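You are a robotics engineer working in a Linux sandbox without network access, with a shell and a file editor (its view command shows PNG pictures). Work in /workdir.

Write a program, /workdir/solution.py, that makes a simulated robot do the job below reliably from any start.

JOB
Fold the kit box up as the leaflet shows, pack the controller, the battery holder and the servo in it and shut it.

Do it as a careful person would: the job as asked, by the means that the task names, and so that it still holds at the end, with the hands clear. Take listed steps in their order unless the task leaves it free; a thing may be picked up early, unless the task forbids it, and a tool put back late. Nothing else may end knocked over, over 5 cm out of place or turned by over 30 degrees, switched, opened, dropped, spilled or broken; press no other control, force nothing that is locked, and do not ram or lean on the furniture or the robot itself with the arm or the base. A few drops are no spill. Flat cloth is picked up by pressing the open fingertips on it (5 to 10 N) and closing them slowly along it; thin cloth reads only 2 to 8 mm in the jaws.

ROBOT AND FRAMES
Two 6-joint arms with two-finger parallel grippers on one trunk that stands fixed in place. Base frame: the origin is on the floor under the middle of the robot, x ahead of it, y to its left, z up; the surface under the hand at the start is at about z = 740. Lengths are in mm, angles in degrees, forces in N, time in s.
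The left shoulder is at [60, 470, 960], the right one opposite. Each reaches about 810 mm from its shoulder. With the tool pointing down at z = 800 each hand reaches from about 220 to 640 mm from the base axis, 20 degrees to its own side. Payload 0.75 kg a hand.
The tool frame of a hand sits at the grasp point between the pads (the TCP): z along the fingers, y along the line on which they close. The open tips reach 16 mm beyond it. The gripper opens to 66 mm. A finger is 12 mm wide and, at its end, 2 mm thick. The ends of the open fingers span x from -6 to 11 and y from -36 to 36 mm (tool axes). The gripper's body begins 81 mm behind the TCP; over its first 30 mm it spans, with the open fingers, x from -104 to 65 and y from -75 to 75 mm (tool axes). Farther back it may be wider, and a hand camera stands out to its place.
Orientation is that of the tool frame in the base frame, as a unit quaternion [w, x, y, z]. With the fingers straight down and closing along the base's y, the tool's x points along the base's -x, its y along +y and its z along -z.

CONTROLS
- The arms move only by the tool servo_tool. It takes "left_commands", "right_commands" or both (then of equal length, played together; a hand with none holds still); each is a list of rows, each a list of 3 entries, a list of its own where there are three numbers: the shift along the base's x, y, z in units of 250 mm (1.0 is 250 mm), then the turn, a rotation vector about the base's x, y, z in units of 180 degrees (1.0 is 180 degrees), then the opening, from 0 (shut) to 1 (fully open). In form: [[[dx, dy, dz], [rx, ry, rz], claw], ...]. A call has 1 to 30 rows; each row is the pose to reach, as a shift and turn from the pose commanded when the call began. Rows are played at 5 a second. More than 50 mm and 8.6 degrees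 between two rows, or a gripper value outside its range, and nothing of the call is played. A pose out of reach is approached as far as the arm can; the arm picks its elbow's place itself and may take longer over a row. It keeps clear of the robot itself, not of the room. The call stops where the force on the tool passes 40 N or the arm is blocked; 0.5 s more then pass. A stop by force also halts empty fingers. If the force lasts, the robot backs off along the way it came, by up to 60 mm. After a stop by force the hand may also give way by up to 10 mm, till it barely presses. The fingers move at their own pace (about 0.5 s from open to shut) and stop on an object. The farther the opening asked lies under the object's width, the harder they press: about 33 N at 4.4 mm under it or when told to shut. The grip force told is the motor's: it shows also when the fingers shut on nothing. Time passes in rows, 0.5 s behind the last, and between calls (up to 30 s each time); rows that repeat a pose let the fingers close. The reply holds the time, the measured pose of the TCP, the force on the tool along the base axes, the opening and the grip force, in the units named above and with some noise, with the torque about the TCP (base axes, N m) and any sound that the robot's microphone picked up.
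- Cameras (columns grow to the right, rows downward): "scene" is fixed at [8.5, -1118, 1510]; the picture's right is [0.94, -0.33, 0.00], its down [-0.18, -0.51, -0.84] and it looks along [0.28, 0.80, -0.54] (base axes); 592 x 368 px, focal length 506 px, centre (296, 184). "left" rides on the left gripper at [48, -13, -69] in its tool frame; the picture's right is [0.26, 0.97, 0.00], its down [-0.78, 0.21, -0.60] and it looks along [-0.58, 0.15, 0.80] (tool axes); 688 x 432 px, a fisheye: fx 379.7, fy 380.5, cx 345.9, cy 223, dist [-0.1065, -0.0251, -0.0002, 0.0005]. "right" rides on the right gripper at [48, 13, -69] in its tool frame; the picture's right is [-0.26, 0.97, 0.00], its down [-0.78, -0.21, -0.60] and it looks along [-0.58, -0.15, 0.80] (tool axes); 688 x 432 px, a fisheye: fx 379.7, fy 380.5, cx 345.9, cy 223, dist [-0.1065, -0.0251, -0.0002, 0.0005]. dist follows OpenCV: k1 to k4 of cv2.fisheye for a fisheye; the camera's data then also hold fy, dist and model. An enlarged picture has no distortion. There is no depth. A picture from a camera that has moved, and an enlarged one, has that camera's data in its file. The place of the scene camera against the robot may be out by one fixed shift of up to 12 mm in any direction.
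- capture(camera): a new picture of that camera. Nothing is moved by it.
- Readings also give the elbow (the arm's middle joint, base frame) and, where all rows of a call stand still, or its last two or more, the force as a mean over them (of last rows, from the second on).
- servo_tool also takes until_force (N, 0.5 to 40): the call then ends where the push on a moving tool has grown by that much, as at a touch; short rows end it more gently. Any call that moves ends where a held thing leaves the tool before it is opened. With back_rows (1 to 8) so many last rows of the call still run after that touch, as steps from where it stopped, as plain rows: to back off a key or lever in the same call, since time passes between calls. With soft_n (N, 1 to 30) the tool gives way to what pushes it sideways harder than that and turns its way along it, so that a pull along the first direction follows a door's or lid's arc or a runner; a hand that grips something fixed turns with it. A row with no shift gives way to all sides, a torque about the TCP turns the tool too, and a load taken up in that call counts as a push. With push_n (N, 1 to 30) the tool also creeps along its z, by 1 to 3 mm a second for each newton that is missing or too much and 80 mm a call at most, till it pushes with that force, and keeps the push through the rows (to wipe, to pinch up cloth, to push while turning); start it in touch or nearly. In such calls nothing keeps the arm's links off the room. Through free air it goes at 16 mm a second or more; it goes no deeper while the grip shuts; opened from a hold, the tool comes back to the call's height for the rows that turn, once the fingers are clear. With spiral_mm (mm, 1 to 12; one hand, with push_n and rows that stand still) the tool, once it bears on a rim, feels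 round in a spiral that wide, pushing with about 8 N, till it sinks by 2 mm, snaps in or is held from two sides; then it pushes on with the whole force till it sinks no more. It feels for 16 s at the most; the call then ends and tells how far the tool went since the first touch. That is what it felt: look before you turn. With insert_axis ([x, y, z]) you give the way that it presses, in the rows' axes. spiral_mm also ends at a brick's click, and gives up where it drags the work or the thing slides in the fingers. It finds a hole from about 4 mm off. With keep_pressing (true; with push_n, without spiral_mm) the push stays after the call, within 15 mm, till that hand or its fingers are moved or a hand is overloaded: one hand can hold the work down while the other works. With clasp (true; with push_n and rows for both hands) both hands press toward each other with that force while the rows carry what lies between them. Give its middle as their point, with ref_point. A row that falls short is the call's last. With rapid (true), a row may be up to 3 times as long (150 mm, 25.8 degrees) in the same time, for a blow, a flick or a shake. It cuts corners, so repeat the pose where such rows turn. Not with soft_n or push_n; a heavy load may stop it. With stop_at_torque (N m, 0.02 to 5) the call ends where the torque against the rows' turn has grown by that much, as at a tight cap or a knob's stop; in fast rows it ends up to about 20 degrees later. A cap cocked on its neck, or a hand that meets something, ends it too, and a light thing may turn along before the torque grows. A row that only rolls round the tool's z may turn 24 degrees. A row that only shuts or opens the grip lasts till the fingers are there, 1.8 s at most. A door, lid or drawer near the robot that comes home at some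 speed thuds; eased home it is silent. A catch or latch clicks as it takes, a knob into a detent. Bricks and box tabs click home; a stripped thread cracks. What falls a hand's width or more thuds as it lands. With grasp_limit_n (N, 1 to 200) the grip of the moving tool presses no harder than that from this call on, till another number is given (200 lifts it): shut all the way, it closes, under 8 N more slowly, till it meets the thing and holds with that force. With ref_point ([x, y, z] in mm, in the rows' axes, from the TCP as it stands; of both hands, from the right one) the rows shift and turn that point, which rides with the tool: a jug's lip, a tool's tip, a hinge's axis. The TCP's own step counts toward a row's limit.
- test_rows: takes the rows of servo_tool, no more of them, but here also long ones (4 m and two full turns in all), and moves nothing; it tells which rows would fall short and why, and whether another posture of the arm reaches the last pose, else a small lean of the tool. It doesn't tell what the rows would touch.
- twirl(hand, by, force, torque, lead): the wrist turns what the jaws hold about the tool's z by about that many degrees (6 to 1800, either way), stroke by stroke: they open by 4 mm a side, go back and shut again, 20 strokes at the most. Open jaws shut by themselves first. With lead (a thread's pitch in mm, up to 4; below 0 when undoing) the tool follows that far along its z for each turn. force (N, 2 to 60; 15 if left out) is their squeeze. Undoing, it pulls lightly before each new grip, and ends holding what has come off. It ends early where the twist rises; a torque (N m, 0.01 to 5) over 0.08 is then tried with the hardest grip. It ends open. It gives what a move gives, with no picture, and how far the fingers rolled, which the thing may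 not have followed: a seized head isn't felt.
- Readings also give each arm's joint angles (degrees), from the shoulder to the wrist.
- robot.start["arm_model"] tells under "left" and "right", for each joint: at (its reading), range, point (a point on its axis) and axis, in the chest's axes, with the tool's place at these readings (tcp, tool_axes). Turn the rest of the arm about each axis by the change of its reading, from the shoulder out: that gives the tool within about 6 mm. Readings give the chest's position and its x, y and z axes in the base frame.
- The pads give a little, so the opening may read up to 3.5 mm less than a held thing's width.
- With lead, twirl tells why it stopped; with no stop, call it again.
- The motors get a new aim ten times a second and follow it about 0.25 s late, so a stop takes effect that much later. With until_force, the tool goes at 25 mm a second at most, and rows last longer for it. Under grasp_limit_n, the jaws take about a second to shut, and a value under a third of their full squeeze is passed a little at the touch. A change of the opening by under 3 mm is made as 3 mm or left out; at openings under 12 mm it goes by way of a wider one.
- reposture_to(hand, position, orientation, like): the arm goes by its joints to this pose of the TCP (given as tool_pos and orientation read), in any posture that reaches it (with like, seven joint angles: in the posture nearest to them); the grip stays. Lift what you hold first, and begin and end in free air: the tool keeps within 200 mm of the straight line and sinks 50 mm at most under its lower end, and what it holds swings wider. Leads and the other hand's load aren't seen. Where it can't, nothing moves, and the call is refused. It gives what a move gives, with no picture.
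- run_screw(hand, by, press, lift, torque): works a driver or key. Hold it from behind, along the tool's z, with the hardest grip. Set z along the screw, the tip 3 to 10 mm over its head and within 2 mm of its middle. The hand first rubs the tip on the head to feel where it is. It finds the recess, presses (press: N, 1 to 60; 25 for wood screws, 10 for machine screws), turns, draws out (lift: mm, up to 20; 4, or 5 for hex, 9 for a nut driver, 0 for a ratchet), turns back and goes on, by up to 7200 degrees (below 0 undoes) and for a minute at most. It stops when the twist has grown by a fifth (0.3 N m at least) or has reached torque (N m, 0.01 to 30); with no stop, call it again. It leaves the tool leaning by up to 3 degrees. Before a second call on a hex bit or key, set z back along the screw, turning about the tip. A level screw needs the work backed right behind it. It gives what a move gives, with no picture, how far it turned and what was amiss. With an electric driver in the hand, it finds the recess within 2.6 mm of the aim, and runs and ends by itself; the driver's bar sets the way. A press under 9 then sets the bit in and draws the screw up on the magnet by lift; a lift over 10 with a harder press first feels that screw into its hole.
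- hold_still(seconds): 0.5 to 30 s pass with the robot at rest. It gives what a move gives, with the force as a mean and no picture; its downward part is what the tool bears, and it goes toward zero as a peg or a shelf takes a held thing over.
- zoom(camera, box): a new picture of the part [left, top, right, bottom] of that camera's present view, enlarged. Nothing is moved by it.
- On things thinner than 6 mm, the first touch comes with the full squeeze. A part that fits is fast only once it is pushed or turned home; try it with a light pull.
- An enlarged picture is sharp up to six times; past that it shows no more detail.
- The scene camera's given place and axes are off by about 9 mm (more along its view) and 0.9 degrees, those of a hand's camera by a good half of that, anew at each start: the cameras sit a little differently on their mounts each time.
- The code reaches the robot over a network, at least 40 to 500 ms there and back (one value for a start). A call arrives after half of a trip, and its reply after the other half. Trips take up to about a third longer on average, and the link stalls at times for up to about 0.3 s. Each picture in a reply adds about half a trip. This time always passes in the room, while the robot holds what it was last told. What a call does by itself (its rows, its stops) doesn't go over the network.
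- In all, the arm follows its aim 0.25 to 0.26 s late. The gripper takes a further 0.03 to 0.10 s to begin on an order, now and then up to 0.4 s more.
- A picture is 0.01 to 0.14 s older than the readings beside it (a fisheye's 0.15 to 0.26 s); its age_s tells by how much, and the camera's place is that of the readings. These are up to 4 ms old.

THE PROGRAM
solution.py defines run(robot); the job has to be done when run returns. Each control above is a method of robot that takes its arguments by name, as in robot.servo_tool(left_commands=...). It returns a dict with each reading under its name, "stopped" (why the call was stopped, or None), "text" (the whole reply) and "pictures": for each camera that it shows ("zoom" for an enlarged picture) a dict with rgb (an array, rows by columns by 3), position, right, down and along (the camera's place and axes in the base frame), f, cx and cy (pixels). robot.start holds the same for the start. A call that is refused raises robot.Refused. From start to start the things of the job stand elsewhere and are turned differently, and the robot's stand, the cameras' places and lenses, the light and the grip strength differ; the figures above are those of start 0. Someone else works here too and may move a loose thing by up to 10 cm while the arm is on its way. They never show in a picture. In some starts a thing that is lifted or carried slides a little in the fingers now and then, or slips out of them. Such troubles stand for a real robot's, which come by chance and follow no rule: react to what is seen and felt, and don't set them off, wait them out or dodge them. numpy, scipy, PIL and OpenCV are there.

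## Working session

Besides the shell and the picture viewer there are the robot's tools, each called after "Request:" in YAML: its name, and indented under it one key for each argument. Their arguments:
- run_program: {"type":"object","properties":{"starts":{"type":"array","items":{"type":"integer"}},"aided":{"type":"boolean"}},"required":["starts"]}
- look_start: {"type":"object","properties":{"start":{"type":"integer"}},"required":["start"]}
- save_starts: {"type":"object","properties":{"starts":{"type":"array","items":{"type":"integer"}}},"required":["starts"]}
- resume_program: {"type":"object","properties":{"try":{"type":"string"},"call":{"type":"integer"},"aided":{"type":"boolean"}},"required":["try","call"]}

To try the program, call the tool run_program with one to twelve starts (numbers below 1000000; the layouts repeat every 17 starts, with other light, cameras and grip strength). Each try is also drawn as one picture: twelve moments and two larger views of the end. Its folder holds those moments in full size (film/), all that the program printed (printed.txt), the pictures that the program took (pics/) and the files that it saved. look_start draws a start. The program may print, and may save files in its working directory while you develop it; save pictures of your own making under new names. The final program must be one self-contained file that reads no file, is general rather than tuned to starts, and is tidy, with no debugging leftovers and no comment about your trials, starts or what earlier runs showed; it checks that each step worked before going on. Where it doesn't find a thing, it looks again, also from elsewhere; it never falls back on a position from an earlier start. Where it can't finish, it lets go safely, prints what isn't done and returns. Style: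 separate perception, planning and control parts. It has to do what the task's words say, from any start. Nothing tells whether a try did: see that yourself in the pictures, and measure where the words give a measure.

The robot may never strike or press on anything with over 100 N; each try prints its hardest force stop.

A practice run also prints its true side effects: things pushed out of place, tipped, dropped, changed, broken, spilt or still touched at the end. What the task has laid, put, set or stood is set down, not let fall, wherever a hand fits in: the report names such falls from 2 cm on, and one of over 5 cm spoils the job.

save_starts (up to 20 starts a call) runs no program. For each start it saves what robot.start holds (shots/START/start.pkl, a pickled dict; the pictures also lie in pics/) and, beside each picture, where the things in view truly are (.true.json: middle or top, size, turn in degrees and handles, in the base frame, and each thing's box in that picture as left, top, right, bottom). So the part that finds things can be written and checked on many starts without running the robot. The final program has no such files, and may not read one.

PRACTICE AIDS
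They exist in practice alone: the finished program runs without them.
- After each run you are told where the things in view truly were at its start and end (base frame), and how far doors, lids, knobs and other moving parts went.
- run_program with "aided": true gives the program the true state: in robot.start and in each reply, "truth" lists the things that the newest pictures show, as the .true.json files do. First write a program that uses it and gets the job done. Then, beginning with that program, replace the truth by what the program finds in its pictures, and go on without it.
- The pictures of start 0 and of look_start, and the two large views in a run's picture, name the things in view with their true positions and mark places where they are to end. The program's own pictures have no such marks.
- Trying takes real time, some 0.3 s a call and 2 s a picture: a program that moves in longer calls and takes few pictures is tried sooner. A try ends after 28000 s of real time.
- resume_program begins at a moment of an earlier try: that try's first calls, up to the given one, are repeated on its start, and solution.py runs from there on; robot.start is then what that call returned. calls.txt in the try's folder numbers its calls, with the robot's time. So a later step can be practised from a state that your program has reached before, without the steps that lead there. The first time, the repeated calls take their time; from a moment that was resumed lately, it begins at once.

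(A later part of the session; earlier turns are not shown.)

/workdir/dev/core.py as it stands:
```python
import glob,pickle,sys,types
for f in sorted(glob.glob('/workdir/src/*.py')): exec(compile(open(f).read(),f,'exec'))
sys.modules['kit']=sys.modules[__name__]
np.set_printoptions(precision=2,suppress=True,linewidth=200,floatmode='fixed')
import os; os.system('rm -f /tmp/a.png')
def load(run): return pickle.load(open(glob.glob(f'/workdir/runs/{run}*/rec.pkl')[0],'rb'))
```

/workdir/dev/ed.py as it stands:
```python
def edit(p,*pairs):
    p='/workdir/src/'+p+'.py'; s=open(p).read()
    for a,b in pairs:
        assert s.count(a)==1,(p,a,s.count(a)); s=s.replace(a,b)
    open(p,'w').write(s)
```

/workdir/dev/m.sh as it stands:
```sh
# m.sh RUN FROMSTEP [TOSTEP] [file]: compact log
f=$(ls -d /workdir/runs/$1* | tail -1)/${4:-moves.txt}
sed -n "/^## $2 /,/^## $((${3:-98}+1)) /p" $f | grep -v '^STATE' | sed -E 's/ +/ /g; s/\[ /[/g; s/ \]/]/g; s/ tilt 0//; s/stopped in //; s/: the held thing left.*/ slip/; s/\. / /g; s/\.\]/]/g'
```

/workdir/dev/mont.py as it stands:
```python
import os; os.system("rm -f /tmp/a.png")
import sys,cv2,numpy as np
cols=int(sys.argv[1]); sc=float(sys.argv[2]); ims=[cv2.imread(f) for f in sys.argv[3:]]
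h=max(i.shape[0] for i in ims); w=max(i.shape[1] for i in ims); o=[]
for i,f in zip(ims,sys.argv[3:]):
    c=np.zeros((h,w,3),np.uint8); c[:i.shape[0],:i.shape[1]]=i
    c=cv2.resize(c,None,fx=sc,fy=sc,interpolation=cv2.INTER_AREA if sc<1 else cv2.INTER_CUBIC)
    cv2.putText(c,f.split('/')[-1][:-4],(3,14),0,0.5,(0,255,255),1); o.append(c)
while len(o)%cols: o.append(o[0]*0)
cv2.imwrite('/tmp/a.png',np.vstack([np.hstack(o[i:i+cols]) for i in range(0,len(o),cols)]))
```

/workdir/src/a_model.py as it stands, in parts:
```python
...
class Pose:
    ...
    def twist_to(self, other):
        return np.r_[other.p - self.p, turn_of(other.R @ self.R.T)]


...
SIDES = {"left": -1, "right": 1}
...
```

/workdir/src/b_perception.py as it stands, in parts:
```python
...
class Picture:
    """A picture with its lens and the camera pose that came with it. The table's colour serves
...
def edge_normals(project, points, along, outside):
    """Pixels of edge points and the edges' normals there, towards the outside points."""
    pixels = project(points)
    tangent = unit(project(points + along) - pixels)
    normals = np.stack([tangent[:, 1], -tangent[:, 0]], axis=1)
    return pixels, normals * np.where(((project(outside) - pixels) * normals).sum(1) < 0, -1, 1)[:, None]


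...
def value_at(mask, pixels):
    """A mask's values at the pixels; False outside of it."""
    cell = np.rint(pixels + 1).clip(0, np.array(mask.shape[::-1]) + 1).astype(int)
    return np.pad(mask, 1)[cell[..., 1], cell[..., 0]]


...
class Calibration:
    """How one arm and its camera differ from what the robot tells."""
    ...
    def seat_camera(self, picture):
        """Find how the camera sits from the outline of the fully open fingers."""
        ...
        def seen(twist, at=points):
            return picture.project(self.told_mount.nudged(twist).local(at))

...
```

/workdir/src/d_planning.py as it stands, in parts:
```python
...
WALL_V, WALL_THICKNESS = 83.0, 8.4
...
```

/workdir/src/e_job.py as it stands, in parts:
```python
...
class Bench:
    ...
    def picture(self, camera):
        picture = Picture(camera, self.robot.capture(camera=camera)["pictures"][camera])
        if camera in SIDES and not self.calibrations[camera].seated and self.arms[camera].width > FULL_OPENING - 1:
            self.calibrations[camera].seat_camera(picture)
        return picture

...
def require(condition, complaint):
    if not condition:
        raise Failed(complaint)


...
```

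Request:
run_program:
  starts: [25,26,119,116,114,102,103,113]
  aided: true

```text
start 25: the program ran to its end; ended at 509 s after 216 calls; force stops 1, the hardest at 40 N; side effects: none; picture: runs/079_start25/film.png
truly, at the start (base frame, mm): kit box middle [362.0, -173.0, 741.0], turned 147.0 degrees; controller middle [447.0, 92.0, 750.0], turned 21.0 degrees; kit box inside top [361.0, -174.0, 743.0], turned 147.0 degrees; battery holder middle [294.0, 80.0, 750.0], turned -84.0 degrees; servo middle [460.0, 180.0, 750.0], turned -112.0 degrees; kit box right side middle [263.0, -110.0, 741.0], turned to 0.0 degrees (shut 90.0, open 0.0); kit box back wall middle [301.0, -267.0, 741.0], turned to -0.0 degrees (shut 90.0, open 0.0); kit box right back ear middle [203.0, -204.0, 741.0], turned to 0.0 degrees (shut 90.0, open 0.0); kit box front wall middle [422.0, -78.0, 741.0], turned to -0.0 degrees (shut 90.0, open 0.0); kit box right front ear middle [324.0, -15.0, 741.0], turned to -0.0 degrees (shut 90.0, open 0.0); kit box wall top middle [438.0, -54.0, 741.0], turned to -0.0 degrees (shut 90.0, open 0.0); kit box left side middle [460.0, -236.0, 741.0], turned to 0.0 degrees (shut 90.0, open 0.0); kit box inner wall middle [453.0, -30.0, 741.0], turned to -0.0 degrees (shut 90.0, open 0.0); kit box left back ear middle [400.0, -330.0, 741.0], turned to 0.0 degrees (shut 90.0, open 0.0); kit box lid middle [243.0, -358.0, 741.0], turned to 0.0 degrees (shut 90.0, open 0.0); kit box right lid wing middle [152.0, -303.0, 741.0], turned to 0.0 degrees (shut 90.0, open 0.0)
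truly, at the end (base frame, mm): kit box wall top middle [390.0, 50.0, 793.0], turned to 88.3 degrees (shut 90.0, open 0.0); kit box lid flap middle [388.0, 42.0, 776.0], turned to 88.5 degrees (shut 90.0, open 0.0); kit box front wall middle [390.0, 53.0, 767.0], turned to 89.4 degrees (shut 90.0, open 0.0); kit box lid middle [377.0, -40.0, 795.0], turned to 90.9 degrees (shut 90.0, open 0.0); kit box right lid wing middle [292.0, -24.0, 775.0], turned to 92.6 degrees (shut 90.0, open 0.0); kit box right side middle [287.0, -20.0, 767.0], turned to 89.4 degrees (shut 90.0, open 0.0); kit box left side middle [468.0, -46.0, 767.0], turned to 90.2 degrees (shut 90.0, open 0.0); kit box back wall middle [366.0, -120.0, 767.0], turned to 87.4 degrees (shut 90.0, open 0.0); leaflet middle [647.0, -317.0, 873.0], turned -92.0 degrees
truly, parts that move: kit box right side turns from 90 (shut) to 0 (open) degrees: 0 at the start, -0.2 to 150 on the way, 89.4 at the end; kit box back wall turns from 90 (shut) to 0 (open) degrees: -0 at the start, -0.7 to 87.4 on the way, 87.4 at the end; kit box right back ear turns from 90 (shut) to 0 (open) degrees: 0 at the start, -41.4 to 153.1 on the way, 89 at the end; kit box front wall turns from 90 (shut) to 0 (open) degrees: -0 at the start, -0 to 90.5 on the way, 89.4 at the end; kit box right front ear turns from 90 (shut) to 0 (open) degrees: -0 at the start, -41.5 to 146.6 on the way, 89.6 at the end; kit box wall top turns from 90 (shut) to 0 (open) degrees: -0 at the start, -0 to 97.2 on the way, 88.3 at the end; kit box left side turns from 90 (shut) to 0 (open) degrees: 0 at the start, 0 to 158.4 on the way, 90.2 at the end; kit box inner wall turns from 90 (shut) to 0 (open) degrees: -0 at the start, -0 to 101.8 on the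 way, 90.9 at the end
Could not pack the controller: stopped in row 6 (left hand): the held thing left the tool; the commanded pose is now the measured one.

start 26: the program ran to its end; ended at 416 s after 181 calls; force stops 0; side effects: none; picture: runs/079_start26/film.png
truly, at the start (base frame, mm): kit box middle [403.0, -67.0, 741.0], turned 149.0 degrees; controller middle [574.0, 138.0, 750.0], turned -57.0 degrees; kit box inside top [402.0, -69.0, 743.0], turned 149.0 degrees; battery holder middle [306.0, 254.0, 750.0], turned 123.0 degrees; servo middle [540.0, 282.0, 750.0], turned 123.0 degrees; kit box back wall middle [345.0, -164.0, 741.0], turned to -0.0 degrees (shut 90.0, open 0.0); kit box right back ear middle [245.0, -103.0, 741.0], turned to 0.0 degrees (shut 90.0, open 0.0); kit box right side middle [302.0, -7.0, 741.0], turned to 0.0 degrees (shut 90.0, open 0.0); kit box left back ear middle [446.0, -223.0, 741.0], turned to 0.0 degrees (shut 90.0, open 0.0); kit box left side middle [503.0, -127.0, 741.0], turned to 0.0 degrees (shut 90.0, open 0.0); kit box lid middle [290.0, -255.0, 741.0], turned to -0.0 degrees (shut 90.0, open 0.0); kit box front wall middle [460.0, 29.0, 741.0], turned to -0.0 degrees (shut 90.0, open 0.0); kit box right lid wing middle [197.0, -204.0, 741.0], turned to 0.0 degrees (shut 90.0, open 0.0); kit box right front ear middle [360.0, 89.0, 741.0], turned to -0.0 degrees (shut 90.0, open 0.0); kit box wall top middle [475.0, 54.0, 741.0], turned to -0.0 degrees (shut 90.0, open 0.0); kit box left lid wing middle [380.0, -313.0, 741.0], turned to 0.0 degrees (shut 90.0, open 0.0)
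truly, at the end (base frame, mm): kit box wall top middle [396.0, 57.0, 793.0], turned to 85.0 degrees (shut 90.0, open 0.0); kit box lid flap middle [395.0, 50.0, 770.0], turned to 89.1 degrees (shut 90.0, open 0.0); kit box inner wall middle [395.0, 53.0, 768.0], turned to 94.2 degrees (shut 90.0, open 0.0); kit box front wall middle [396.0, 61.0, 767.0], turned to 89.5 degrees (shut 90.0, open 0.0); kit box lid middle [384.0, -31.0, 792.0], turned to 91.0 degrees (shut 90.0, open 0.0); kit box right lid wing middle [299.0, -16.0, 772.0], turned to 92.4 degrees (shut 90.0, open 0.0); kit box right side middle [294.0, -14.0, 767.0], turned to 89.2 degrees (shut 90.0, open 0.0); kit box left side middle [475.0, -38.0, 767.0], turned to 90.0 degrees (shut 90.0, open 0.0); kit box back wall middle [373.0, -112.0, 767.0], turned to 89.5 degrees (shut 90.0, open 0.0); leaflet middle [785.0, -214.0, 873.0], turned -90.0 degrees
truly, parts that move: kit box back wall turns from 90 (shut) to 0 (open) degrees: -0 at the start, -0.4 to 89.5 on the way, 89.5 at the end; kit box right back ear turns from 90 (shut) to 0 (open) degrees: 0 at the start, -31.9 to 154.9 on the way, 89.9 at the end; kit box right side turns from 90 (shut) to 0 (open) degrees: 0 at the start, -0.1 to 147.8 on the way, 89.2 at the end; kit box left back ear turns from 90 (shut) to 0 (open) degrees: 0 at the start, -66.4 to 153.8 on the way, 89.1 at the end; kit box left side turns from 90 (shut) to 0 (open) degrees: 0 at the start, -0.1 to 158.2 on the way, 90 at the end; kit box lid turns from 90 (shut) to 0 (open) degrees: -0 at the start, -4 to 91 on the way, 91 at the end; kit box front wall turns from 90 (shut) to 0 (open) degrees: -0 at the start, -0.1 to 90.5 on the way, 89.5 at the end; kit box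 right lid wing turns from 90 (shut) to 0 (open) degrees: 0 at the start, 0 to 123 on the way, 92.4 at the end

start 119: the program ran to its end; ended at 456 s after 196 calls; force stops 1, the hardest at 40 N; side effects: none; picture: runs/079_start119/film.png
truly, at the start (base frame, mm): kit box middle [347.0, -101.0, 741.0], turned -146.0 degrees; controller middle [559.0, 183.0, 750.0], turned -108.0 degrees; kit box inside top [348.0, -102.0, 743.0], turned -146.0 degrees; battery holder middle [430.0, 149.0, 750.0], turned 51.0 degrees; servo middle [293.0, 199.0, 750.0], turned 78.0 degrees; kit box front wall middle [283.0, -8.0, 741.0], turned to -0.0 degrees (shut 90.0, open 0.0); kit box left side middle [443.0, -35.0, 741.0], turned to 0.0 degrees (shut 90.0, open 0.0); kit box wall top middle [267.0, 16.0, 741.0], turned to -0.0 degrees (shut 90.0, open 0.0); kit box right side middle [250.0, -167.0, 741.0], turned to 0.0 degrees (shut 90.0, open 0.0); kit box back wall middle [410.0, -193.0, 741.0], turned to -0.0 degrees (shut 90.0, open 0.0); kit box left front ear middle [379.0, 58.0, 741.0], turned to -0.0 degrees (shut 90.0, open 0.0); kit box inner wall middle [251.0, 39.0, 741.0], turned to -0.0 degrees (shut 90.0, open 0.0); kit box right front ear middle [187.0, -74.0, 741.0], turned to -0.0 degrees (shut 90.0, open 0.0); kit box left back ear middle [506.0, -127.0, 741.0], turned to 0.0 degrees (shut 90.0, open 0.0); kit box right back ear middle [313.0, -259.0, 741.0], turned to 0.0 degrees (shut 90.0, open 0.0); kit box lid middle [471.0, -282.0, 741.0], turned to 0.0 degrees (shut 90.0, open 0.0)
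truly, at the end (base frame, mm): kit box wall top middle [381.0, 60.0, 793.0], turned to 88.8 degrees (shut 90.0, open 0.0); kit box lid flap middle [380.0, 52.0, 770.0], turned to 87.0 degrees (shut 90.0, open 0.0); kit box inner wall middle [381.0, 56.0, 768.0], turned to 90.4 degrees (shut 90.0, open 0.0); kit box front wall middle [382.0, 63.0, 767.0], turned to 89.4 degrees (shut 90.0, open 0.0); kit box lid middle [372.0, -30.0, 792.0], turned to 92.7 degrees (shut 90.0, open 0.0); kit box right lid wing middle [286.0, -18.0, 772.0], turned to 92.4 degrees (shut 90.0, open 0.0); kit box right side middle [281.0, -14.0, 767.0], turned to 89.7 degrees (shut 90.0, open 0.0); kit box left side middle [464.0, -33.0, 767.0], turned to 90.0 degrees (shut 90.0, open 0.0); kit box back wall middle [363.0, -110.0, 767.0], turned to 87.6 degrees (shut 90.0, open 0.0); leaflet middle [735.0, -118.0, 873.0], turned -81.0 degrees
truly, parts that move: kit box front wall turns from 90 (shut) to 0 (open) degrees: -0 at the start, -0.1 to 90.5 on the way, 89.4 at the end; kit box left side turns from 90 (shut) to 0 (open) degrees: 0 at the start, 0 to 158.4 on the way, 90 at the end; kit box wall top turns from 90 (shut) to 0 (open) degrees: -0 at the start, -0 to 98.2 on the way, 88.8 at the end; kit box right side turns from 90 (shut) to 0 (open) degrees: 0 at the start, -0.2 to 151.4 on the way, 89.7 at the end; kit box back wall turns from 90 (shut) to 0 (open) degrees: -0 at the start, -0.9 to 87.6 on the way, 87.6 at the end; kit box left front ear turns from 90 (shut) to 0 (open) degrees: -0 at the start, -70.1 to 150.2 on the way, 89.6 at the end; kit box inner wall turns from 90 (shut) to 0 (open) degrees: -0 at the start, -0 to 101.7 on the way, 90.4 at the end; kit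 box right front ear turns from 90 (shut) to 0 (open) degrees: -0 at the start, -46.7 to 146.4 on the way, 89.6 at the end

start 116: the program ran to its end; ended at 427 s after 185 calls; force stops 0; side effects: none; picture: runs/079_start116/film.png
truly, at the start (base frame, mm): kit box middle [388.0, -5.0, 741.0], turned 162.0 degrees; controller middle [630.0, 164.0, 750.0], turned 20.0 degrees; kit box inside top [388.0, -7.0, 743.0], turned 162.0 degrees; battery holder middle [434.0, 233.0, 750.0], turned -120.0 degrees; servo middle [321.0, 323.0, 750.0], turned 115.0 degrees; kit box back wall middle [354.0, -112.0, 741.0], turned to -0.0 degrees (shut 90.0, open 0.0); kit box right side middle [277.0, 31.0, 741.0], turned to 0.0 degrees (shut 90.0, open 0.0); kit box right back ear middle [243.0, -76.0, 741.0], turned to 0.0 degrees (shut 90.0, open 0.0); kit box left side middle [500.0, -41.0, 741.0], turned to 0.0 degrees (shut 90.0, open 0.0); kit box front wall middle [422.0, 102.0, 741.0], turned to -0.0 degrees (shut 90.0, open 0.0); kit box left back ear middle [466.0, -147.0, 741.0], turned to 0.0 degrees (shut 90.0, open 0.0); kit box lid middle [321.0, -214.0, 741.0], turned to 0.0 degrees (shut 90.0, open 0.0); kit box right front ear middle [311.0, 138.0, 741.0], turned to -0.0 degrees (shut 90.0, open 0.0); kit box wall top middle [431.0, 130.0, 741.0], turned to -0.0 degrees (shut 90.0, open 0.0); kit box right lid wing middle [219.0, -184.0, 741.0], turned to 0.0 degrees (shut 90.0, open 0.0); kit box left front ear middle [534.0, 67.0, 741.0], turned to -0.0 degrees (shut 90.0, open 0.0)
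truly, at the end (base frame, mm): kit box wall top middle [393.0, 53.0, 793.0], turned to 87.2 degrees (shut 90.0, open 0.0); kit box lid flap middle [392.0, 45.0, 769.0], turned to 86.5 degrees (shut 90.0, open 0.0); kit box inner wall middle [393.0, 49.0, 768.0], turned to 92.0 degrees (shut 90.0, open 0.0); kit box front wall middle [394.0, 56.0, 767.0], turned to 89.4 degrees (shut 90.0, open 0.0); kit box lid middle [380.0, -37.0, 791.0], turned to 93.2 degrees (shut 90.0, open 0.0); kit box right lid wing middle [296.0, -21.0, 771.0], turned to 92.4 degrees (shut 90.0, open 0.0); kit box right side middle [291.0, -17.0, 767.0], turned to 89.9 degrees (shut 90.0, open 0.0); kit box left lid wing middle [466.0, -46.0, 771.0], turned to 92.7 degrees (shut 90.0, open 0.0); kit box left side middle [472.0, -43.0, 767.0], turned to 90.0 degrees (shut 90.0, open 0.0); kit box back wall middle [369.0, -116.0, 767.0], turned to 87.6 degrees (shut 90.0, open 0.0); leaflet middle [700.0, -183.0, 873.0], turned -81.0 degrees
truly, parts that move: kit box back wall turns from 90 (shut) to 0 (open) degrees: -0 at the start, -0.3 to 87.6 on the way, 87.6 at the end; kit box right side turns from 90 (shut) to 0 (open) degrees: 0 at the start, -0.2 to 155.1 on the way, 89.9 at the end; kit box right back ear turns from 90 (shut) to 0 (open) degrees: 0 at the start, -59.5 to 158.6 on the way, 92.1 at the end; kit box left side turns from 90 (shut) to 0 (open) degrees: 0 at the start, 0 to 158.2 on the way, 90 at the end; kit box front wall turns from 90 (shut) to 0 (open) degrees: -0 at the start, -0.1 to 90.5 on the way, 89.4 at the end; kit box left back ear turns from 90 (shut) to 0 (open) degrees: 0 at the start, -65.3 to 154.4 on the way, 89.6 at the end; kit box lid turns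 from 90 (shut) to 0 (open) degrees: 0 at the start, -4 to 93.2 on the way, 93.2 at the end; kit box right front ear turns from 90 (shut) to 0 (open) degrees: -0 at the start, -59.5 to 150.5 on the way, 89.6 at the end

start 114: the program ran to its end; ended at 515 s after 193 calls; force stops 0; side effects: none; picture: runs/079_start114/film.png
truly, at the start (base frame, mm): kit box middle [299.0, -87.0, 741.0], turned 175.0 degrees; controller middle [420.0, 188.0, 750.0], turned -179.0 degrees; kit box inside top [299.0, -88.0, 743.0], turned 175.0 degrees; battery holder middle [296.0, 191.0, 750.0], turned 136.0 degrees; servo middle [334.0, 306.0, 750.0], turned 135.0 degrees; kit box front wall middle [310.0, 25.0, 741.0], turned to -0.0 degrees (shut 90.0, open 0.0); kit box wall top middle [312.0, 54.0, 741.0], turned to -0.0 degrees (shut 90.0, open 0.0); kit box left front ear middle [426.0, 15.0, 741.0], turned to -0.0 degrees (shut 90.0, open 0.0); kit box inner wall middle [315.0, 82.0, 741.0], turned to -0.0 degrees (shut 90.0, open 0.0); kit box left side middle [416.0, -97.0, 741.0], turned to 0.0 degrees (shut 90.0, open 0.0); kit box right front ear middle [193.0, 36.0, 741.0], turned to -0.0 degrees (shut 90.0, open 0.0); kit box right side middle [183.0, -76.0, 741.0], turned to 0.0 degrees (shut 90.0, open 0.0); kit box back wall middle [289.0, -198.0, 741.0], turned to -0.0 degrees (shut 90.0, open 0.0); kit box left back ear middle [406.0, -209.0, 741.0], turned to 0.0 degrees (shut 90.0, open 0.0); kit box right back ear middle [173.0, -187.0, 741.0], turned to 0.0 degrees (shut 90.0, open 0.0); leaflet middle [665.0, -189.0, 873.0], turned -103.0 degrees
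truly, at the end (base frame, mm): kit box wall top middle [386.0, 52.0, 793.0], turned to 88.5 degrees (shut 90.0, open 0.0); kit box lid flap middle [385.0, 44.0, 770.0], turned to 86.9 degrees (shut 90.0, open 0.0); kit box inner wall middle [385.0, 48.0, 768.0], turned to 90.7 degrees (shut 90.0, open 0.0); kit box front wall middle [386.0, 55.0, 767.0], turned to 89.4 degrees (shut 90.0, open 0.0); kit box lid middle [374.0, -38.0, 792.0], turned to 92.8 degrees (shut 90.0, open 0.0); kit box right lid wing middle [289.0, -24.0, 772.0], turned to 92.6 degrees (shut 90.0, open 0.0); kit box right side middle [284.0, -19.0, 767.0], turned to 89.8 degrees (shut 90.0, open 0.0); kit box left side middle [466.0, -42.0, 767.0], turned to 90.2 degrees (shut 90.0, open 0.0); kit box back wall middle [364.0, -118.0, 767.0], turned to 87.6 degrees (shut 90.0, open 0.0); leaflet middle [665.0, -189.0, 873.0], turned -103.0 degrees
truly, parts that move: kit box front wall turns from 90 (shut) to 0 (open) degrees: -0 at the start, -0.1 to 90.5 on the way, 89.4 at the end; kit box wall top turns from 90 (shut) to 0 (open) degrees: -0 at the start, -0 to 98.3 on the way, 88.5 at the end; kit box left front ear turns from 90 (shut) to 0 (open) degrees: -0 at the start, -70.9 to 149.6 on the way, 89.6 at the end; kit box inner wall turns from 90 (shut) to 0 (open) degrees: -0 at the start, -0 to 103.8 on the way, 90.7 at the end; kit box left side turns from 90 (shut) to 0 (open) degrees: 0 at the start, -0.1 to 158.6 on the way, 90.2 at the end; kit box right front ear turns from 90 (shut) to 0 (open) degrees: -0 at the start, -46.3 to 90.2 on the way, 89.6 at the end; kit box right side turns from 90 (shut) to 0 (open) degrees: 0 at the start, 0 to 151.3 on the way, 89.8 at the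 end; kit box back wall turns from 90 (shut) to 0 (open) degrees: -0 at the start, -0.5 to 87.6 on the way, 87.6 at the end

start 102: the program ran to its end; ended at 57 s after 65 calls; force stops 0; side effects: none; picture: runs/079_start102/film.png
truly, at the start (base frame, mm): kit box middle [347.0, -101.0, 741.0], turned -146.0 degrees; controller middle [559.0, 183.0, 750.0], turned -108.0 degrees; kit box inside top [348.0, -102.0, 743.0], turned -146.0 degrees; battery holder middle [430.0, 149.0, 750.0], turned 51.0 degrees; servo middle [293.0, 199.0, 750.0], turned 78.0 degrees; kit box front wall middle [283.0, -8.0, 741.0], turned to -0.0 degrees (shut 90.0, open 0.0); kit box left side middle [443.0, -35.0, 741.0], turned to 0.0 degrees (shut 90.0, open 0.0); kit box wall top middle [267.0, 16.0, 741.0], turned to -0.0 degrees (shut 90.0, open 0.0); kit box right side middle [250.0, -167.0, 741.0], turned to 0.0 degrees (shut 90.0, open 0.0); kit box left front ear middle [379.0, 58.0, 741.0], turned to -0.0 degrees (shut 90.0, open 0.0); kit box back wall middle [410.0, -193.0, 741.0], turned to -0.0 degrees (shut 90.0, open 0.0); kit box inner wall middle [251.0, 39.0, 741.0], turned to -0.0 degrees (shut 90.0, open 0.0); kit box right front ear middle [187.0, -74.0, 741.0], turned to -0.0 degrees (shut 90.0, open 0.0); kit box left back ear middle [506.0, -127.0, 741.0], turned to 0.0 degrees (shut 90.0, open 0.0); kit box right back ear middle [313.0, -259.0, 741.0], turned to 0.0 degrees (shut 90.0, open 0.0); kit box lid middle [471.0, -282.0, 741.0], turned to 0.0 degrees (shut 90.0, open 0.0)
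truly, at the end (base frame, mm): kit box middle [347.0, -101.0, 741.0], turned -146.0 degrees; controller middle [559.0, 183.0, 750.0], turned -108.0 degrees; kit box inside top [348.0, -102.0, 743.0], turned -146.0 degrees; battery holder middle [430.0, 149.0, 750.0], turned 51.0 degrees; servo middle [293.0, 199.0, 750.0], turned 78.0 degrees; kit box right back ear middle [313.0, -259.0, 741.0], turned to 0.0 degrees (shut 90.0, open 0.0); kit box right lid wing middle [385.0, -345.0, 741.0], turned to 0.0 degrees (shut 90.0, open 0.0); kit box left front ear middle [379.0, 58.0, 741.0], turned to -0.0 degrees (shut 90.0, open 0.0); kit box back wall middle [410.0, -193.0, 741.0], turned to -0.0 degrees (shut 90.0, open 0.0); kit box lid middle [471.0, -282.0, 741.0], turned to 0.0 degrees (shut 90.0, open 0.0); kit box inner wall middle [251.0, 39.0, 741.0], turned to -0.0 degrees (shut 90.0, open 0.0); kit box wall top middle [267.0, 16.0, 741.0], turned to -0.0 degrees (shut 90.0, open 0.0); kit box front wall middle [283.0, -8.0, 741.0], turned to -0.0 degrees (shut 90.0, open 0.0); kit box right side middle [250.0, -167.0, 741.0], turned to 0.0 degrees (shut 90.0, open 0.0); kit box left side middle [443.0, -35.0, 741.0], turned to 0.0 degrees (shut 90.0, open 0.0); kit box lid flap middle [529.0, -366.0, 741.0], turned to 0.0 degrees (shut 90.0, open 0.0)
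truly, parts that move: kit box front wall turns from 90 (shut) to 0 (open) degrees: -0 at the start, -0 to -0 on the way, -0 at the end; kit box left side turns from 90 (shut) to 0 (open) degrees: 0 at the start, 0 to 0 on the way, 0 at the end; kit box wall top turns from 90 (shut) to 0 (open) degrees: -0 at the start, -0 to -0 on the way, -0 at the end; kit box right side turns from 90 (shut) to 0 (open) degrees: 0 at the start, 0 to 0 on the way, 0 at the end; kit box left front ear turns from 90 (shut) to 0 (open) degrees: -0 at the start, -0 to -0 on the way, -0 at the end; kit box back wall turns from 90 (shut) to 0 (open) degrees: -0 at the start, -0 to -0 on the way, -0 at the end; kit box inner wall turns from 90 (shut) to 0 (open) degrees: -0 at the start, -0 to -0 on the way, -0 at the end; kit box right front ear turns from 90 (shut) to 0 (open) degrees: -0 at the start, -0 to -0 on the way, -0 at the end
Could not find the box: it does not show.
Could not find the box: it does not show.
Could not find the box: it does not show.
Could not find the box: it does not show.
Could not find the box: it does not show.

start 103: the program ran to its end; ended at 567 s after 204 calls; force stops 0; side effects: none; picture: runs/079_start103/film.png
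truly, at the start (base frame, mm): kit box middle [337.0, -179.0, 741.0], turned 155.0 degrees; controller middle [532.0, 182.0, 750.0], turned 60.0 degrees; kit box inside top [336.0, -181.0, 743.0], turned 155.0 degrees; battery holder middle [333.0, 274.0, 750.0], turned -169.0 degrees; servo middle [388.0, 103.0, 750.0], turned 131.0 degrees; kit box right side middle [231.0, -129.0, 741.0], turned to 0.0 degrees (shut 90.0, open 0.0); kit box front wall middle [385.0, -78.0, 741.0], turned to -0.0 degrees (shut 90.0, open 0.0); kit box inner wall middle [409.0, -26.0, 741.0], turned to -0.0 degrees (shut 90.0, open 0.0); kit box wall top middle [397.0, -51.0, 741.0], turned to -0.0 degrees (shut 90.0, open 0.0); kit box right front ear middle [279.0, -27.0, 741.0], turned to -0.0 degrees (shut 90.0, open 0.0); kit box back wall middle [289.0, -281.0, 741.0], turned to -0.0 degrees (shut 90.0, open 0.0); kit box left side middle [443.0, -229.0, 741.0], turned to 0.0 degrees (shut 90.0, open 0.0); kit box right back ear middle [183.0, -230.0, 741.0], turned to 0.0 degrees (shut 90.0, open 0.0); kit box left front ear middle [490.0, -127.0, 741.0], turned to -0.0 degrees (shut 90.0, open 0.0); kit box left back ear middle [395.0, -330.0, 741.0], turned to 0.0 degrees (shut 90.0, open 0.0); kit box lid middle [243.0, -377.0, 741.0], turned to -0.0 degrees (shut 90.0, open 0.0)
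truly, at the end (base frame, mm): kit box wall top middle [392.0, 51.0, 793.0], turned to 86.7 degrees (shut 90.0, open 0.0); kit box lid flap middle [391.0, 43.0, 769.0], turned to 86.5 degrees (shut 90.0, open 0.0); kit box inner wall middle [392.0, 48.0, 768.0], turned to 92.5 degrees (shut 90.0, open 0.0); kit box front wall middle [393.0, 55.0, 767.0], turned to 89.4 degrees (shut 90.0, open 0.0); kit box lid middle [380.0, -38.0, 791.0], turned to 93.3 degrees (shut 90.0, open 0.0); kit box right lid wing middle [295.0, -23.0, 771.0], turned to 92.6 degrees (shut 90.0, open 0.0); kit box right side middle [290.0, -19.0, 767.0], turned to 89.4 degrees (shut 90.0, open 0.0); kit box left side middle [471.0, -44.0, 767.0], turned to 90.0 degrees (shut 90.0, open 0.0); kit box back wall middle [369.0, -118.0, 767.0], turned to 87.7 degrees (shut 90.0, open 0.0); leaflet middle [680.0, -261.0, 873.0], turned -90.0 degrees
truly, parts that move: kit box right side turns from 90 (shut) to 0 (open) degrees: 0 at the start, -0.1 to 149.9 on the way, 89.4 at the end; kit box front wall turns from 90 (shut) to 0 (open) degrees: -0 at the start, -0.1 to 90.5 on the way, 89.4 at the end; kit box inner wall turns from 90 (shut) to 0 (open) degrees: -0 at the start, -0 to 104.8 on the way, 92.5 at the end; kit box wall top turns from 90 (shut) to 0 (open) degrees: -0 at the start, -0 to 98.3 on the way, 86.7 at the end; kit box right front ear turns from 90 (shut) to 0 (open) degrees: -0 at the start, -40.9 to 148.7 on the way, 89.6 at the end; kit box back wall turns from 90 (shut) to 0 (open) degrees: -0 at the start, -0.8 to 87.7 on the way, 87.7 at the end; kit box left side turns from 90 (shut) to 0 (open) degrees: 0 at the start, 0 to 158.6 on the way, 90 at the end; kit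 box right back ear turns from 90 (shut) to 0 (open) degrees: 0 at the start, -40.8 to 155 on the way, 90.4 at the end
Could not raise the other side: it lies flat again.

start 113: the program ran to its end; ended at 534 s after 247 calls; force stops 0; side effects: none; picture: runs/079_start113/film.png
truly, at the start (base frame, mm): kit box middle [368.0, -283.0, 741.0], turned 158.0 degrees; controller middle [323.0, 151.0, 750.0], turned -121.0 degrees; kit box inside top [367.0, -285.0, 743.0], turned 158.0 degrees; battery holder middle [472.0, 67.0, 750.0], turned 7.0 degrees; servo middle [306.0, -27.0, 750.0], turned -60.0 degrees; kit box right front ear middle [302.0, -135.0, 741.0], turned to -0.0 degrees (shut 90.0, open 0.0); kit box left back ear middle [434.0, -431.0, 741.0], turned to 0.0 degrees (shut 90.0, open 0.0); kit box left side middle [476.0, -328.0, 741.0], turned to 0.0 degrees (shut 90.0, open 0.0); kit box back wall middle [325.0, -387.0, 741.0], turned to -0.0 degrees (shut 90.0, open 0.0); kit box inner wall middle [432.0, -126.0, 741.0], turned to -0.0 degrees (shut 90.0, open 0.0); kit box wall top middle [421.0, -153.0, 741.0], turned to -0.0 degrees (shut 90.0, open 0.0); kit box left lid wing middle [383.0, -530.0, 741.0], turned to 0.0 degrees (shut 90.0, open 0.0); kit box lid middle [285.0, -486.0, 741.0], turned to 0.0 degrees (shut 90.0, open 0.0); kit box front wall middle [410.0, -179.0, 741.0], turned to -0.0 degrees (shut 90.0, open 0.0); kit box left front ear middle [519.0, -223.0, 741.0], turned to -0.0 degrees (shut 90.0, open 0.0); kit box right back ear middle [217.0, -343.0, 741.0], turned to 0.0 degrees (shut 90.0, open 0.0)
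truly, at the end (base frame, mm): kit box wall top middle [390.0, 55.0, 793.0], turned to 86.1 degrees (shut 90.0, open 0.0); kit box lid flap middle [389.0, 47.0, 776.0], turned to 88.5 degrees (shut 90.0, open 0.0); kit box inner wall middle [390.0, 51.0, 768.0], turned to 93.1 degrees (shut 90.0, open 0.0); kit box front wall middle [391.0, 58.0, 767.0], turned to 89.4 degrees (shut 90.0, open 0.0); kit box lid middle [379.0, -35.0, 795.0], turned to 90.9 degrees (shut 90.0, open 0.0); kit box right lid wing middle [294.0, -20.0, 775.0], turned to 92.6 degrees (shut 90.0, open 0.0); kit box right side middle [289.0, -16.0, 767.0], turned to 89.2 degrees (shut 90.0, open 0.0); kit box left side middle [471.0, -39.0, 767.0], turned to 90.0 degrees (shut 90.0, open 0.0); kit box back wall middle [369.0, -115.0, 767.0], turned to 87.4 degrees (shut 90.0, open 0.0); leaflet middle [682.0, -212.0, 873.0], turned -76.0 degrees
truly, parts that move: kit box right front ear turns from 90 (shut) to 0 (open) degrees: -0 at the start, -37.2 to 147.5 on the way, 89.6 at the end; kit box left back ear turns from 90 (shut) to 0 (open) degrees: 0 at the start, -63.5 to 155.8 on the way, 90.3 at the end; kit box left side turns from 90 (shut) to 0 (open) degrees: 0 at the start, 0 to 157.8 on the way, 90 at the end; kit box back wall turns from 90 (shut) to 0 (open) degrees: -0 at the start, -0.3 to 87.4 on the way, 87.4 at the end; kit box inner wall turns from 90 (shut) to 0 (open) degrees: -0 at the start, -0 to 100.6 on the way, 93.1 at the end; kit box wall top turns from 90 (shut) to 0 (open) degrees: -0 at the start, -0 to 98.1 on the way, 86.1 at the end; kit box left lid wing turns from 90 (shut) to 0 (open) degrees: 0 at the start, 0 to 124.6 on the way, 92.4 at the end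; kit box lid turns from 90 (shut) to 0 (open) degrees: 0 at the start, -4.3 to 91.2 on the way, 90.9 at the end
Could not raise one side: it has slipped out of the fingers.
Could not roll in the front wall: it does not stay up.
Could not pack the battery holder: the left hand has shut on 35 mm, not on 40 mm.
Could not pack the battery holder: the left hand has shut on 35 mm, not on 40 mm.
```

```bash
cd /workdir; sh dev/m.sh 079_start102 0 0 | grep look | head -6; sh dev/m.sh 079_start113 10 10 | cut -c1-130 | sed -n '10,19p'; sh dev/m.sh 079_start113 10 10 | cut -c1-130 | tail -n 12;  sh dev/m.sh 079_start113 15 15 | grep 'scan\|w3[0-9]' | cut -c1-130; python3 dev/mont.py 2 0.9 runs/079_start102/c003_left.jpg runs/079_start102/c006_left.jpg runs/079_start102/c009_left.jpg runs/079_start102/c004_right.jpg
```

```text
[4] look r ok 229 0.91 [354.3 -104.9 30.9] T347,-101,34 
[7] look r ok 179 0.71 [350.4 -101.2 33.2] T347,-101,34 
[10] look r ok 190 0.90 [350.1 -101.3 33.3] T347,-101,34 
[12] look l ok 258 0.89 [354.1 -87.3 32] T347,-101,34 
[13] look r ok 242 0.91 [351.4 -95.3 32.9] T347,-101,34 
[17] look r ok 227 0.90 [351.9 -96.8 32.9] T347,-101,34 
[105] look l ok 86 0.57 [398 -48.9 -3.5] T402,-52,-4 front=39/38 back=6/8
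 106 t246 l~ [1 202 76] e [0.8 -0.8 0.4] F [12 -6 -6] w45.1 0N
 108 t254 l [1 76 23] e [0.5 2.3 -2.6] F [-12 15 3] w27.8 0N
 109 t256 l [-1 79 16] e [-0.5 -0.9 0.8] F [-4 4 4] w0.0 23N
 109 t256 r [3 -38 4] e [3.3 -2.5 -1.6] F [-5 -8 19] w0.0 23N
 110 t257 r [-4 -36 42] e [-4.2 -0.8 -1.7] F [7 6 -10] w0.0 22N
 111 t261 l [0 84 74] e [0.2 0.8 -2.5] F [1 0 -8] w30.0 0N
 112 t264 l~ [1 82 75] e [0.8 0.8 -1.5] F [8 -9 -6] w0.0 5N
 113 t266 l [-9 90 30] e [-8.7 9.4 -24.6] F [-7 8 2] w0.0 5N
 114 t267 l [-12 93 42] e [-1.1 2.7 -2.5] F [7 -7 -7] w0.0 5N
 133 t302 l [0 75 31] e [-0.4 1.5 5.3] F [-14 17 12] w28.4 7N
 134 t304 l [3 81 26] e [2.9 1.2 11.4] F [-9 12 15] w16.2 28N
 134 t304 r [1 -36 4] e [0.6 -0.5 -1.6] F [-3 -6 21] w0.0 22N
 !! 135 ['heard: click, click']
 135 t311 l [2 85 19] e [1.7 2.4 5.8] F [-16 20 8] w8.4 27N
 135 t311 r [1 -36 4] e [0.9 -0.7 -1.6] F [-2 -6 21] w0.0 22N
 136 t312 r [-2 -38 41] e [-2.2 -2.9 -2.7] F [6 5 -10] w0.0 23N
 137 t316 l [0 83 76] e [0.1 0.5 -0.4] F [0 1 -8] w30.2 0N
 138 t318 l~ [0 81 76] e [0.4 0.1 -0.1] F [11 -13 -3] w0.0 13N
 139 t320 l [-3 84 48] e [-3.1 2.5 -6.3] F [-3 5 14] w0.0 13N
 140 t321 l [-1 80 74] e [-0.7 -0.5 -2.1] F [-1 2 -7] w0.0 13N
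## 11 see that the back ears are still in
[178] scan batt[472 261 52]/473,259,52 serv[348 268 74]/350,275,74
 179 t416 l [60 182 7] e [0.8 0.9 0.8] F [0 -1 6] w34.8 19N
[189] scan batt[472 261 52]/473,259,52 serv[348 268 74]/350,275,74
 190 t432 l [59 182 6] e [-0.4 0.7 0.1] F [-1 0 6] w35.4 19N
[200] scan batt[471 261 52]/473,260,52 serv[348 268 74]/350,275,74
 201 t447 l [60 183 6] e [0.9 1.6 -0.4] F [0 0 6] w35.6 20N
 202 t450 l~ [-30 26 18] e [2.7 -0.7 0] F [3 -2 4] w35.6 20N
[205] scan batt[374 112 -3]/371,112,-3 serv[348 265 73]/350,275,74 cont[407 337 -82]/412,346,-76
```

View /tmp/a.png

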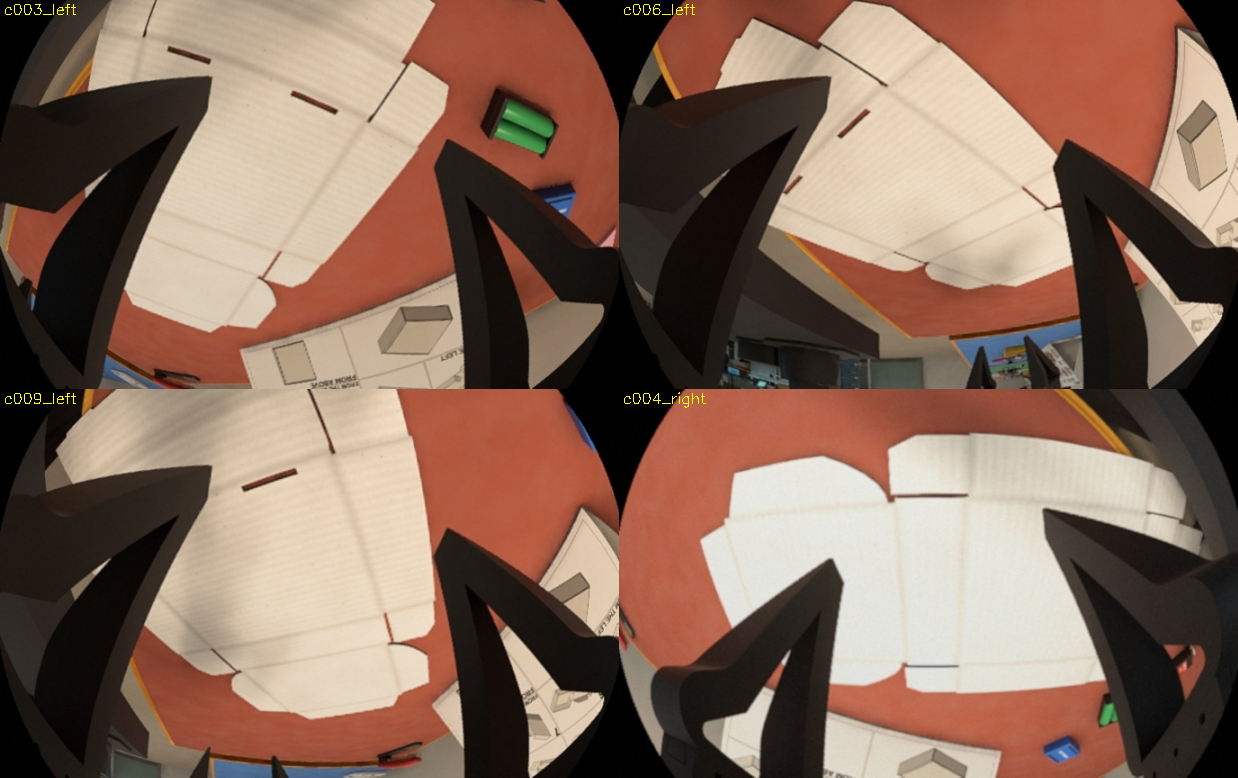

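```bash
cd /workdir/dev && python3 - <<'E'
from ed import edit
edit('b_perception',('''        twist, weights = np.zeros(6), 0.3 / np.array([4, 4, 6, 0.5, 0.5, 0.5])
''','''        dark, weights = picture.smooth[..., 0] < 100, 0.3 / np.array([4, 4, 6, 0.5, 0.5, 0.5])
'''),
('''        for reach in (40, 25, 12, 6, 3):
            pixels, normals = edge_normals(lambda at: seen(twist, at), points, along, within)
''','''        def contrast(twist):
            pixels, inward = edge_normals(partial(seen, twist), points, along, within)
            return value_at(dark, pixels + 10 * inward).sum() - value_at(dark, pixels - 10 * inward).sum()

        twist = max((np.r_[shift, 0.0, 0, 0] for shift in product(range(-24, 25, 4), repeat=3)), key=contrast)
        for reach in (20, 12, 6, 3):
            pixels, normals = edge_normals(partial(seen, twist), points, along, within)
'''))
edit('b_things',("(68.5, 36), False, 40)","(68.5, 36), False, 38)"))
edit('e_job',('require(self.arms["left"].width < WALL_THICKNESS + 3,','require(abs(self.arms["left"].width - WALL_THICKNESS) < 3,'))
E
cat > seat.py <<'E'
from core import *
import time
T=[];t0=time.time()
for d in sorted(glob.glob('/workdir/shots/*'),key=lambda d:int(d.split('/')[-1])):
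    st=pickle.load(open(d+'/start.pkl','rb'))
    for n in SIDES:
        c=Calibration(n,st); c.seat_camera(Picture(n,st['pictures'][n])); t=c.told_mount.twist_to(c.mount); T.append(t)
        if not c.seated or abs(t[:3]).max()>9 or abs(t[3:]).max()>1.5: print(d.split('/')[-1],n,c.seated,t)
print(len(T),np.std(T,0),(time.time()-t0)/len(T))
E
python3 seat.py; python3 evp.py 079_start102 079_start119 079_start113; cd ..; sh dev/m.sh 079_start113 10 10 | grep look | cut -c1-150;  sh dev/m.sh 079_start113 4 4 | cut -c1-150 | head -8; for s in 15 16 17; do echo $s $(for d in runs/079*; do sh dev/m.sh $(basename $d) $s $s | grep -A1 scan | grep -o 'w[345][0-9]\.[0-9] [12][0-9]N' | head -1; done); done
```

```text
1 left True [ 12.83  -3.93 -15.05  -0.80   0.62  -0.12]
2 left False [0.00 0.00 0.00 0.00 0.00 0.00]
3 left True [-9.07  8.02  6.14  0.10 -0.06 -0.25]
11 left True [  5.68  -0.24 -11.67   0.24  -0.01  -0.12]
102 left True [-14.78  -2.10   3.37  -0.06  -0.45  -0.07]
105 left True [10.73 -2.06 -6.72 -0.45  0.19  0.01]
107 right True [ 3.06  2.64 -9.44  0.78  0.14  0.11]
111 right True [ 9.26 -1.19 -3.00  0.10  0.45  0.32]
112 left True [  5.82  -2.89 -10.65  -0.16  -0.25   0.07]
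117 right True [-10.89  -2.18   8.46  -0.04  -0.39  -0.26]
74 [4.58 3.14 4.92 0.36 0.33 0.30] 0.766537424680349
seated 18.0 of 18 dev90 [14.78  2.17  3.43  0.11  0.43  0.09]
battery holder found 41 of 97 close missed [] of 15 wrong [('19', 117, 22)]
servo found 25 of 97 close missed [('19', 195), ('19', 196)] of 10 wrong [('19', 149, 22), ('19', 154, 23)]
controller found 34 of 97 close missed [] of 8 wrong []
[105] look l ok 86 0.57 [398 -48.9 -3.5] T402,-52,-4 front=39/38 back=6/8
[118] look l ok 218 0.82 [403.4 -42.8 -4.1] T402,-40,-4 front=28/30 top=5?/1 inner=2?/1
[119] look r ok 183 0.70 [401.9 -42.3 -4.3] T402,-40,-4 top=11?/1 inner=-4?/1
[120] look l ok 220 0.83 [402.2 -42.6 -4.3] T402,-40,-4 top=14?/1 inner=-8?/1
[122] look l ok 174 0.65 [402.3 -42.4 -4.3] T402,-40,-4 top=6?/1 inner=-1?/1
[124] look l ok 147 0.65 [402.3 -42.1 -4.3] T402,-40,-4 top=3?/1 inner=1?/1
[126] look l ok 131 0.83 [402.6 -41.8 -4.3] T402,-40,-4 top=2?/1 inner=2?/1
[128] look l ok 123 0.99 [402.5 -41.4 -4.3] T402,-40,-4 top=2?/1 inner=2?/1
## 4 raise one side
 36 t59 r~ [118 -98 38] e [-1.7 0.6 -1.7] F [0 0 5] w62.9 0N
 36 t59 l~ [-119 384 88] e [-0.6 -0.5 2] F [-11 4 3] w65.9 0N
[37] look r ok 122 0.88 [366.4 -285.7 -22] T368,-283,-22 
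 38 t64 r [117 -99 2] e [-3.4 0.1 2.3] F [-7 -1 25] w44.6 12N
 39 t70 r [83 167 7] e [0.7 -0.5 1.8] F [-13 -19 4] w41.3 0N
 40 t71 l [1 176 101] e [0.5 -1.4 -1.7] F [11 -9 -6] w65.9 0N
 40 t71 r [117 -100 20] e [-0.4 -0.4 -1.4] F [0 -1 -8] w61.3 0N
15 w39.6 19N w34.8 19N w39.5 19N w39.6 20N w39.6 18N w39.6 19N w39.6 18N
16 w39.2 19N w39.2 18N w39.3 18N w39.2 19N w39.3 18N w39.2 18N w39.2 18N
17 w49.1 19N w49.1 17N w49.1 18N w49.2 19N w49.2 18N w49.3 18N w49.2 18N
```

Request:
save_starts:
  starts: [120,121,122,123,124,125,126,127,128,129,130,131,132,133,134,135,136,137,138,139]

```text
shots/120: start.pkl, pics/000_scene.true.json, pics/000_right.true.json, pics/000_left.true.json
shots/121: start.pkl, pics/000_scene.true.json, pics/000_right.true.json, pics/000_left.true.json
shots/122: start.pkl, pics/000_scene.true.json, pics/000_right.true.json, pics/000_left.true.json
shots/123: start.pkl, pics/000_scene.true.json, pics/000_right.true.json, pics/000_left.true.json
shots/124: start.pkl, pics/000_scene.true.json, pics/000_right.true.json, pics/000_left.true.json
shots/125: start.pkl, pics/000_scene.true.json, pics/000_right.true.json, pics/000_left.true.json
shots/126: start.pkl, pics/000_scene.true.json, pics/000_right.true.json, pics/000_left.true.json
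shots/127: start.pkl, pics/000_scene.true.json, pics/000_right.true.json, pics/000_left.true.json
shots/128: start.pkl, pics/000_scene.true.json, pics/000_right.true.json, pics/000_left.true.json
shots/129: start.pkl, pics/000_scene.true.json, pics/000_right.true.json, pics/000_left.true.json
shots/130: start.pkl, pics/000_scene.true.json, pics/000_right.true.json, pics/000_left.true.json
shots/131: start.pkl, pics/000_scene.true.json, pics/000_right.true.json, pics/000_left.true.json
shots/132: start.pkl, pics/000_scene.true.json, pics/000_right.true.json, pics/000_left.true.json
shots/133: start.pkl, pics/000_scene.true.json, pics/000_right.true.json, pics/000_left.true.json
shots/134: start.pkl, pics/000_scene.true.json, pics/000_right.true.json, pics/000_left.true.json
shots/135: start.pkl, pics/000_scene.true.json, pics/000_right.true.json, pics/000_left.true.json
shots/136: start.pkl, pics/000_scene.true.json, pics/000_right.true.json, pics/000_left.true.json
shots/137: start.pkl, pics/000_scene.true.json, pics/000_right.true.json, pics/000_left.true.json
shots/138: start.pkl, pics/000_scene.true.json, pics/000_right.true.json, pics/000_left.true.json
shots/139: start.pkl, pics/000_scene.true.json, pics/000_right.true.json, pics/000_left.true.json
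```

```bash
cd /workdir && ls && wc -l src/*.py && cat dev/build.py && cat dev/exp.py && ls runs | tail -5
```

```text
dev
pics
runs
shots
show.py
solution.py
src
start0
  313 src/a_model.py
  167 src/b_perception.py
  109 src/b_things.py
  267 src/b_tracking.py
  174 src/c_control.py
  371 src/d_planning.py
  612 src/e_job.py
 2013 total
import sys,glob,base64
src=''.join(open(f).read() for f in sorted(glob.glob('/workdir/src/*.py')))
if len(sys.argv)>1:
    src+=open('/workdir/dev/harness.py').read()
    src+='STATE=%r\n'%(base64.b64encode(open(sys.argv[2],'rb').read()) if len(sys.argv)>2 else None)
    src+=open(sys.argv[1]).read()
open('/workdir/solution.py','w').write(src); compile(src,'s','exec')
def exp(j,r): todo(j,0,retry=True)
079_start114
079_start116
079_start119
079_start25
079_start26
```

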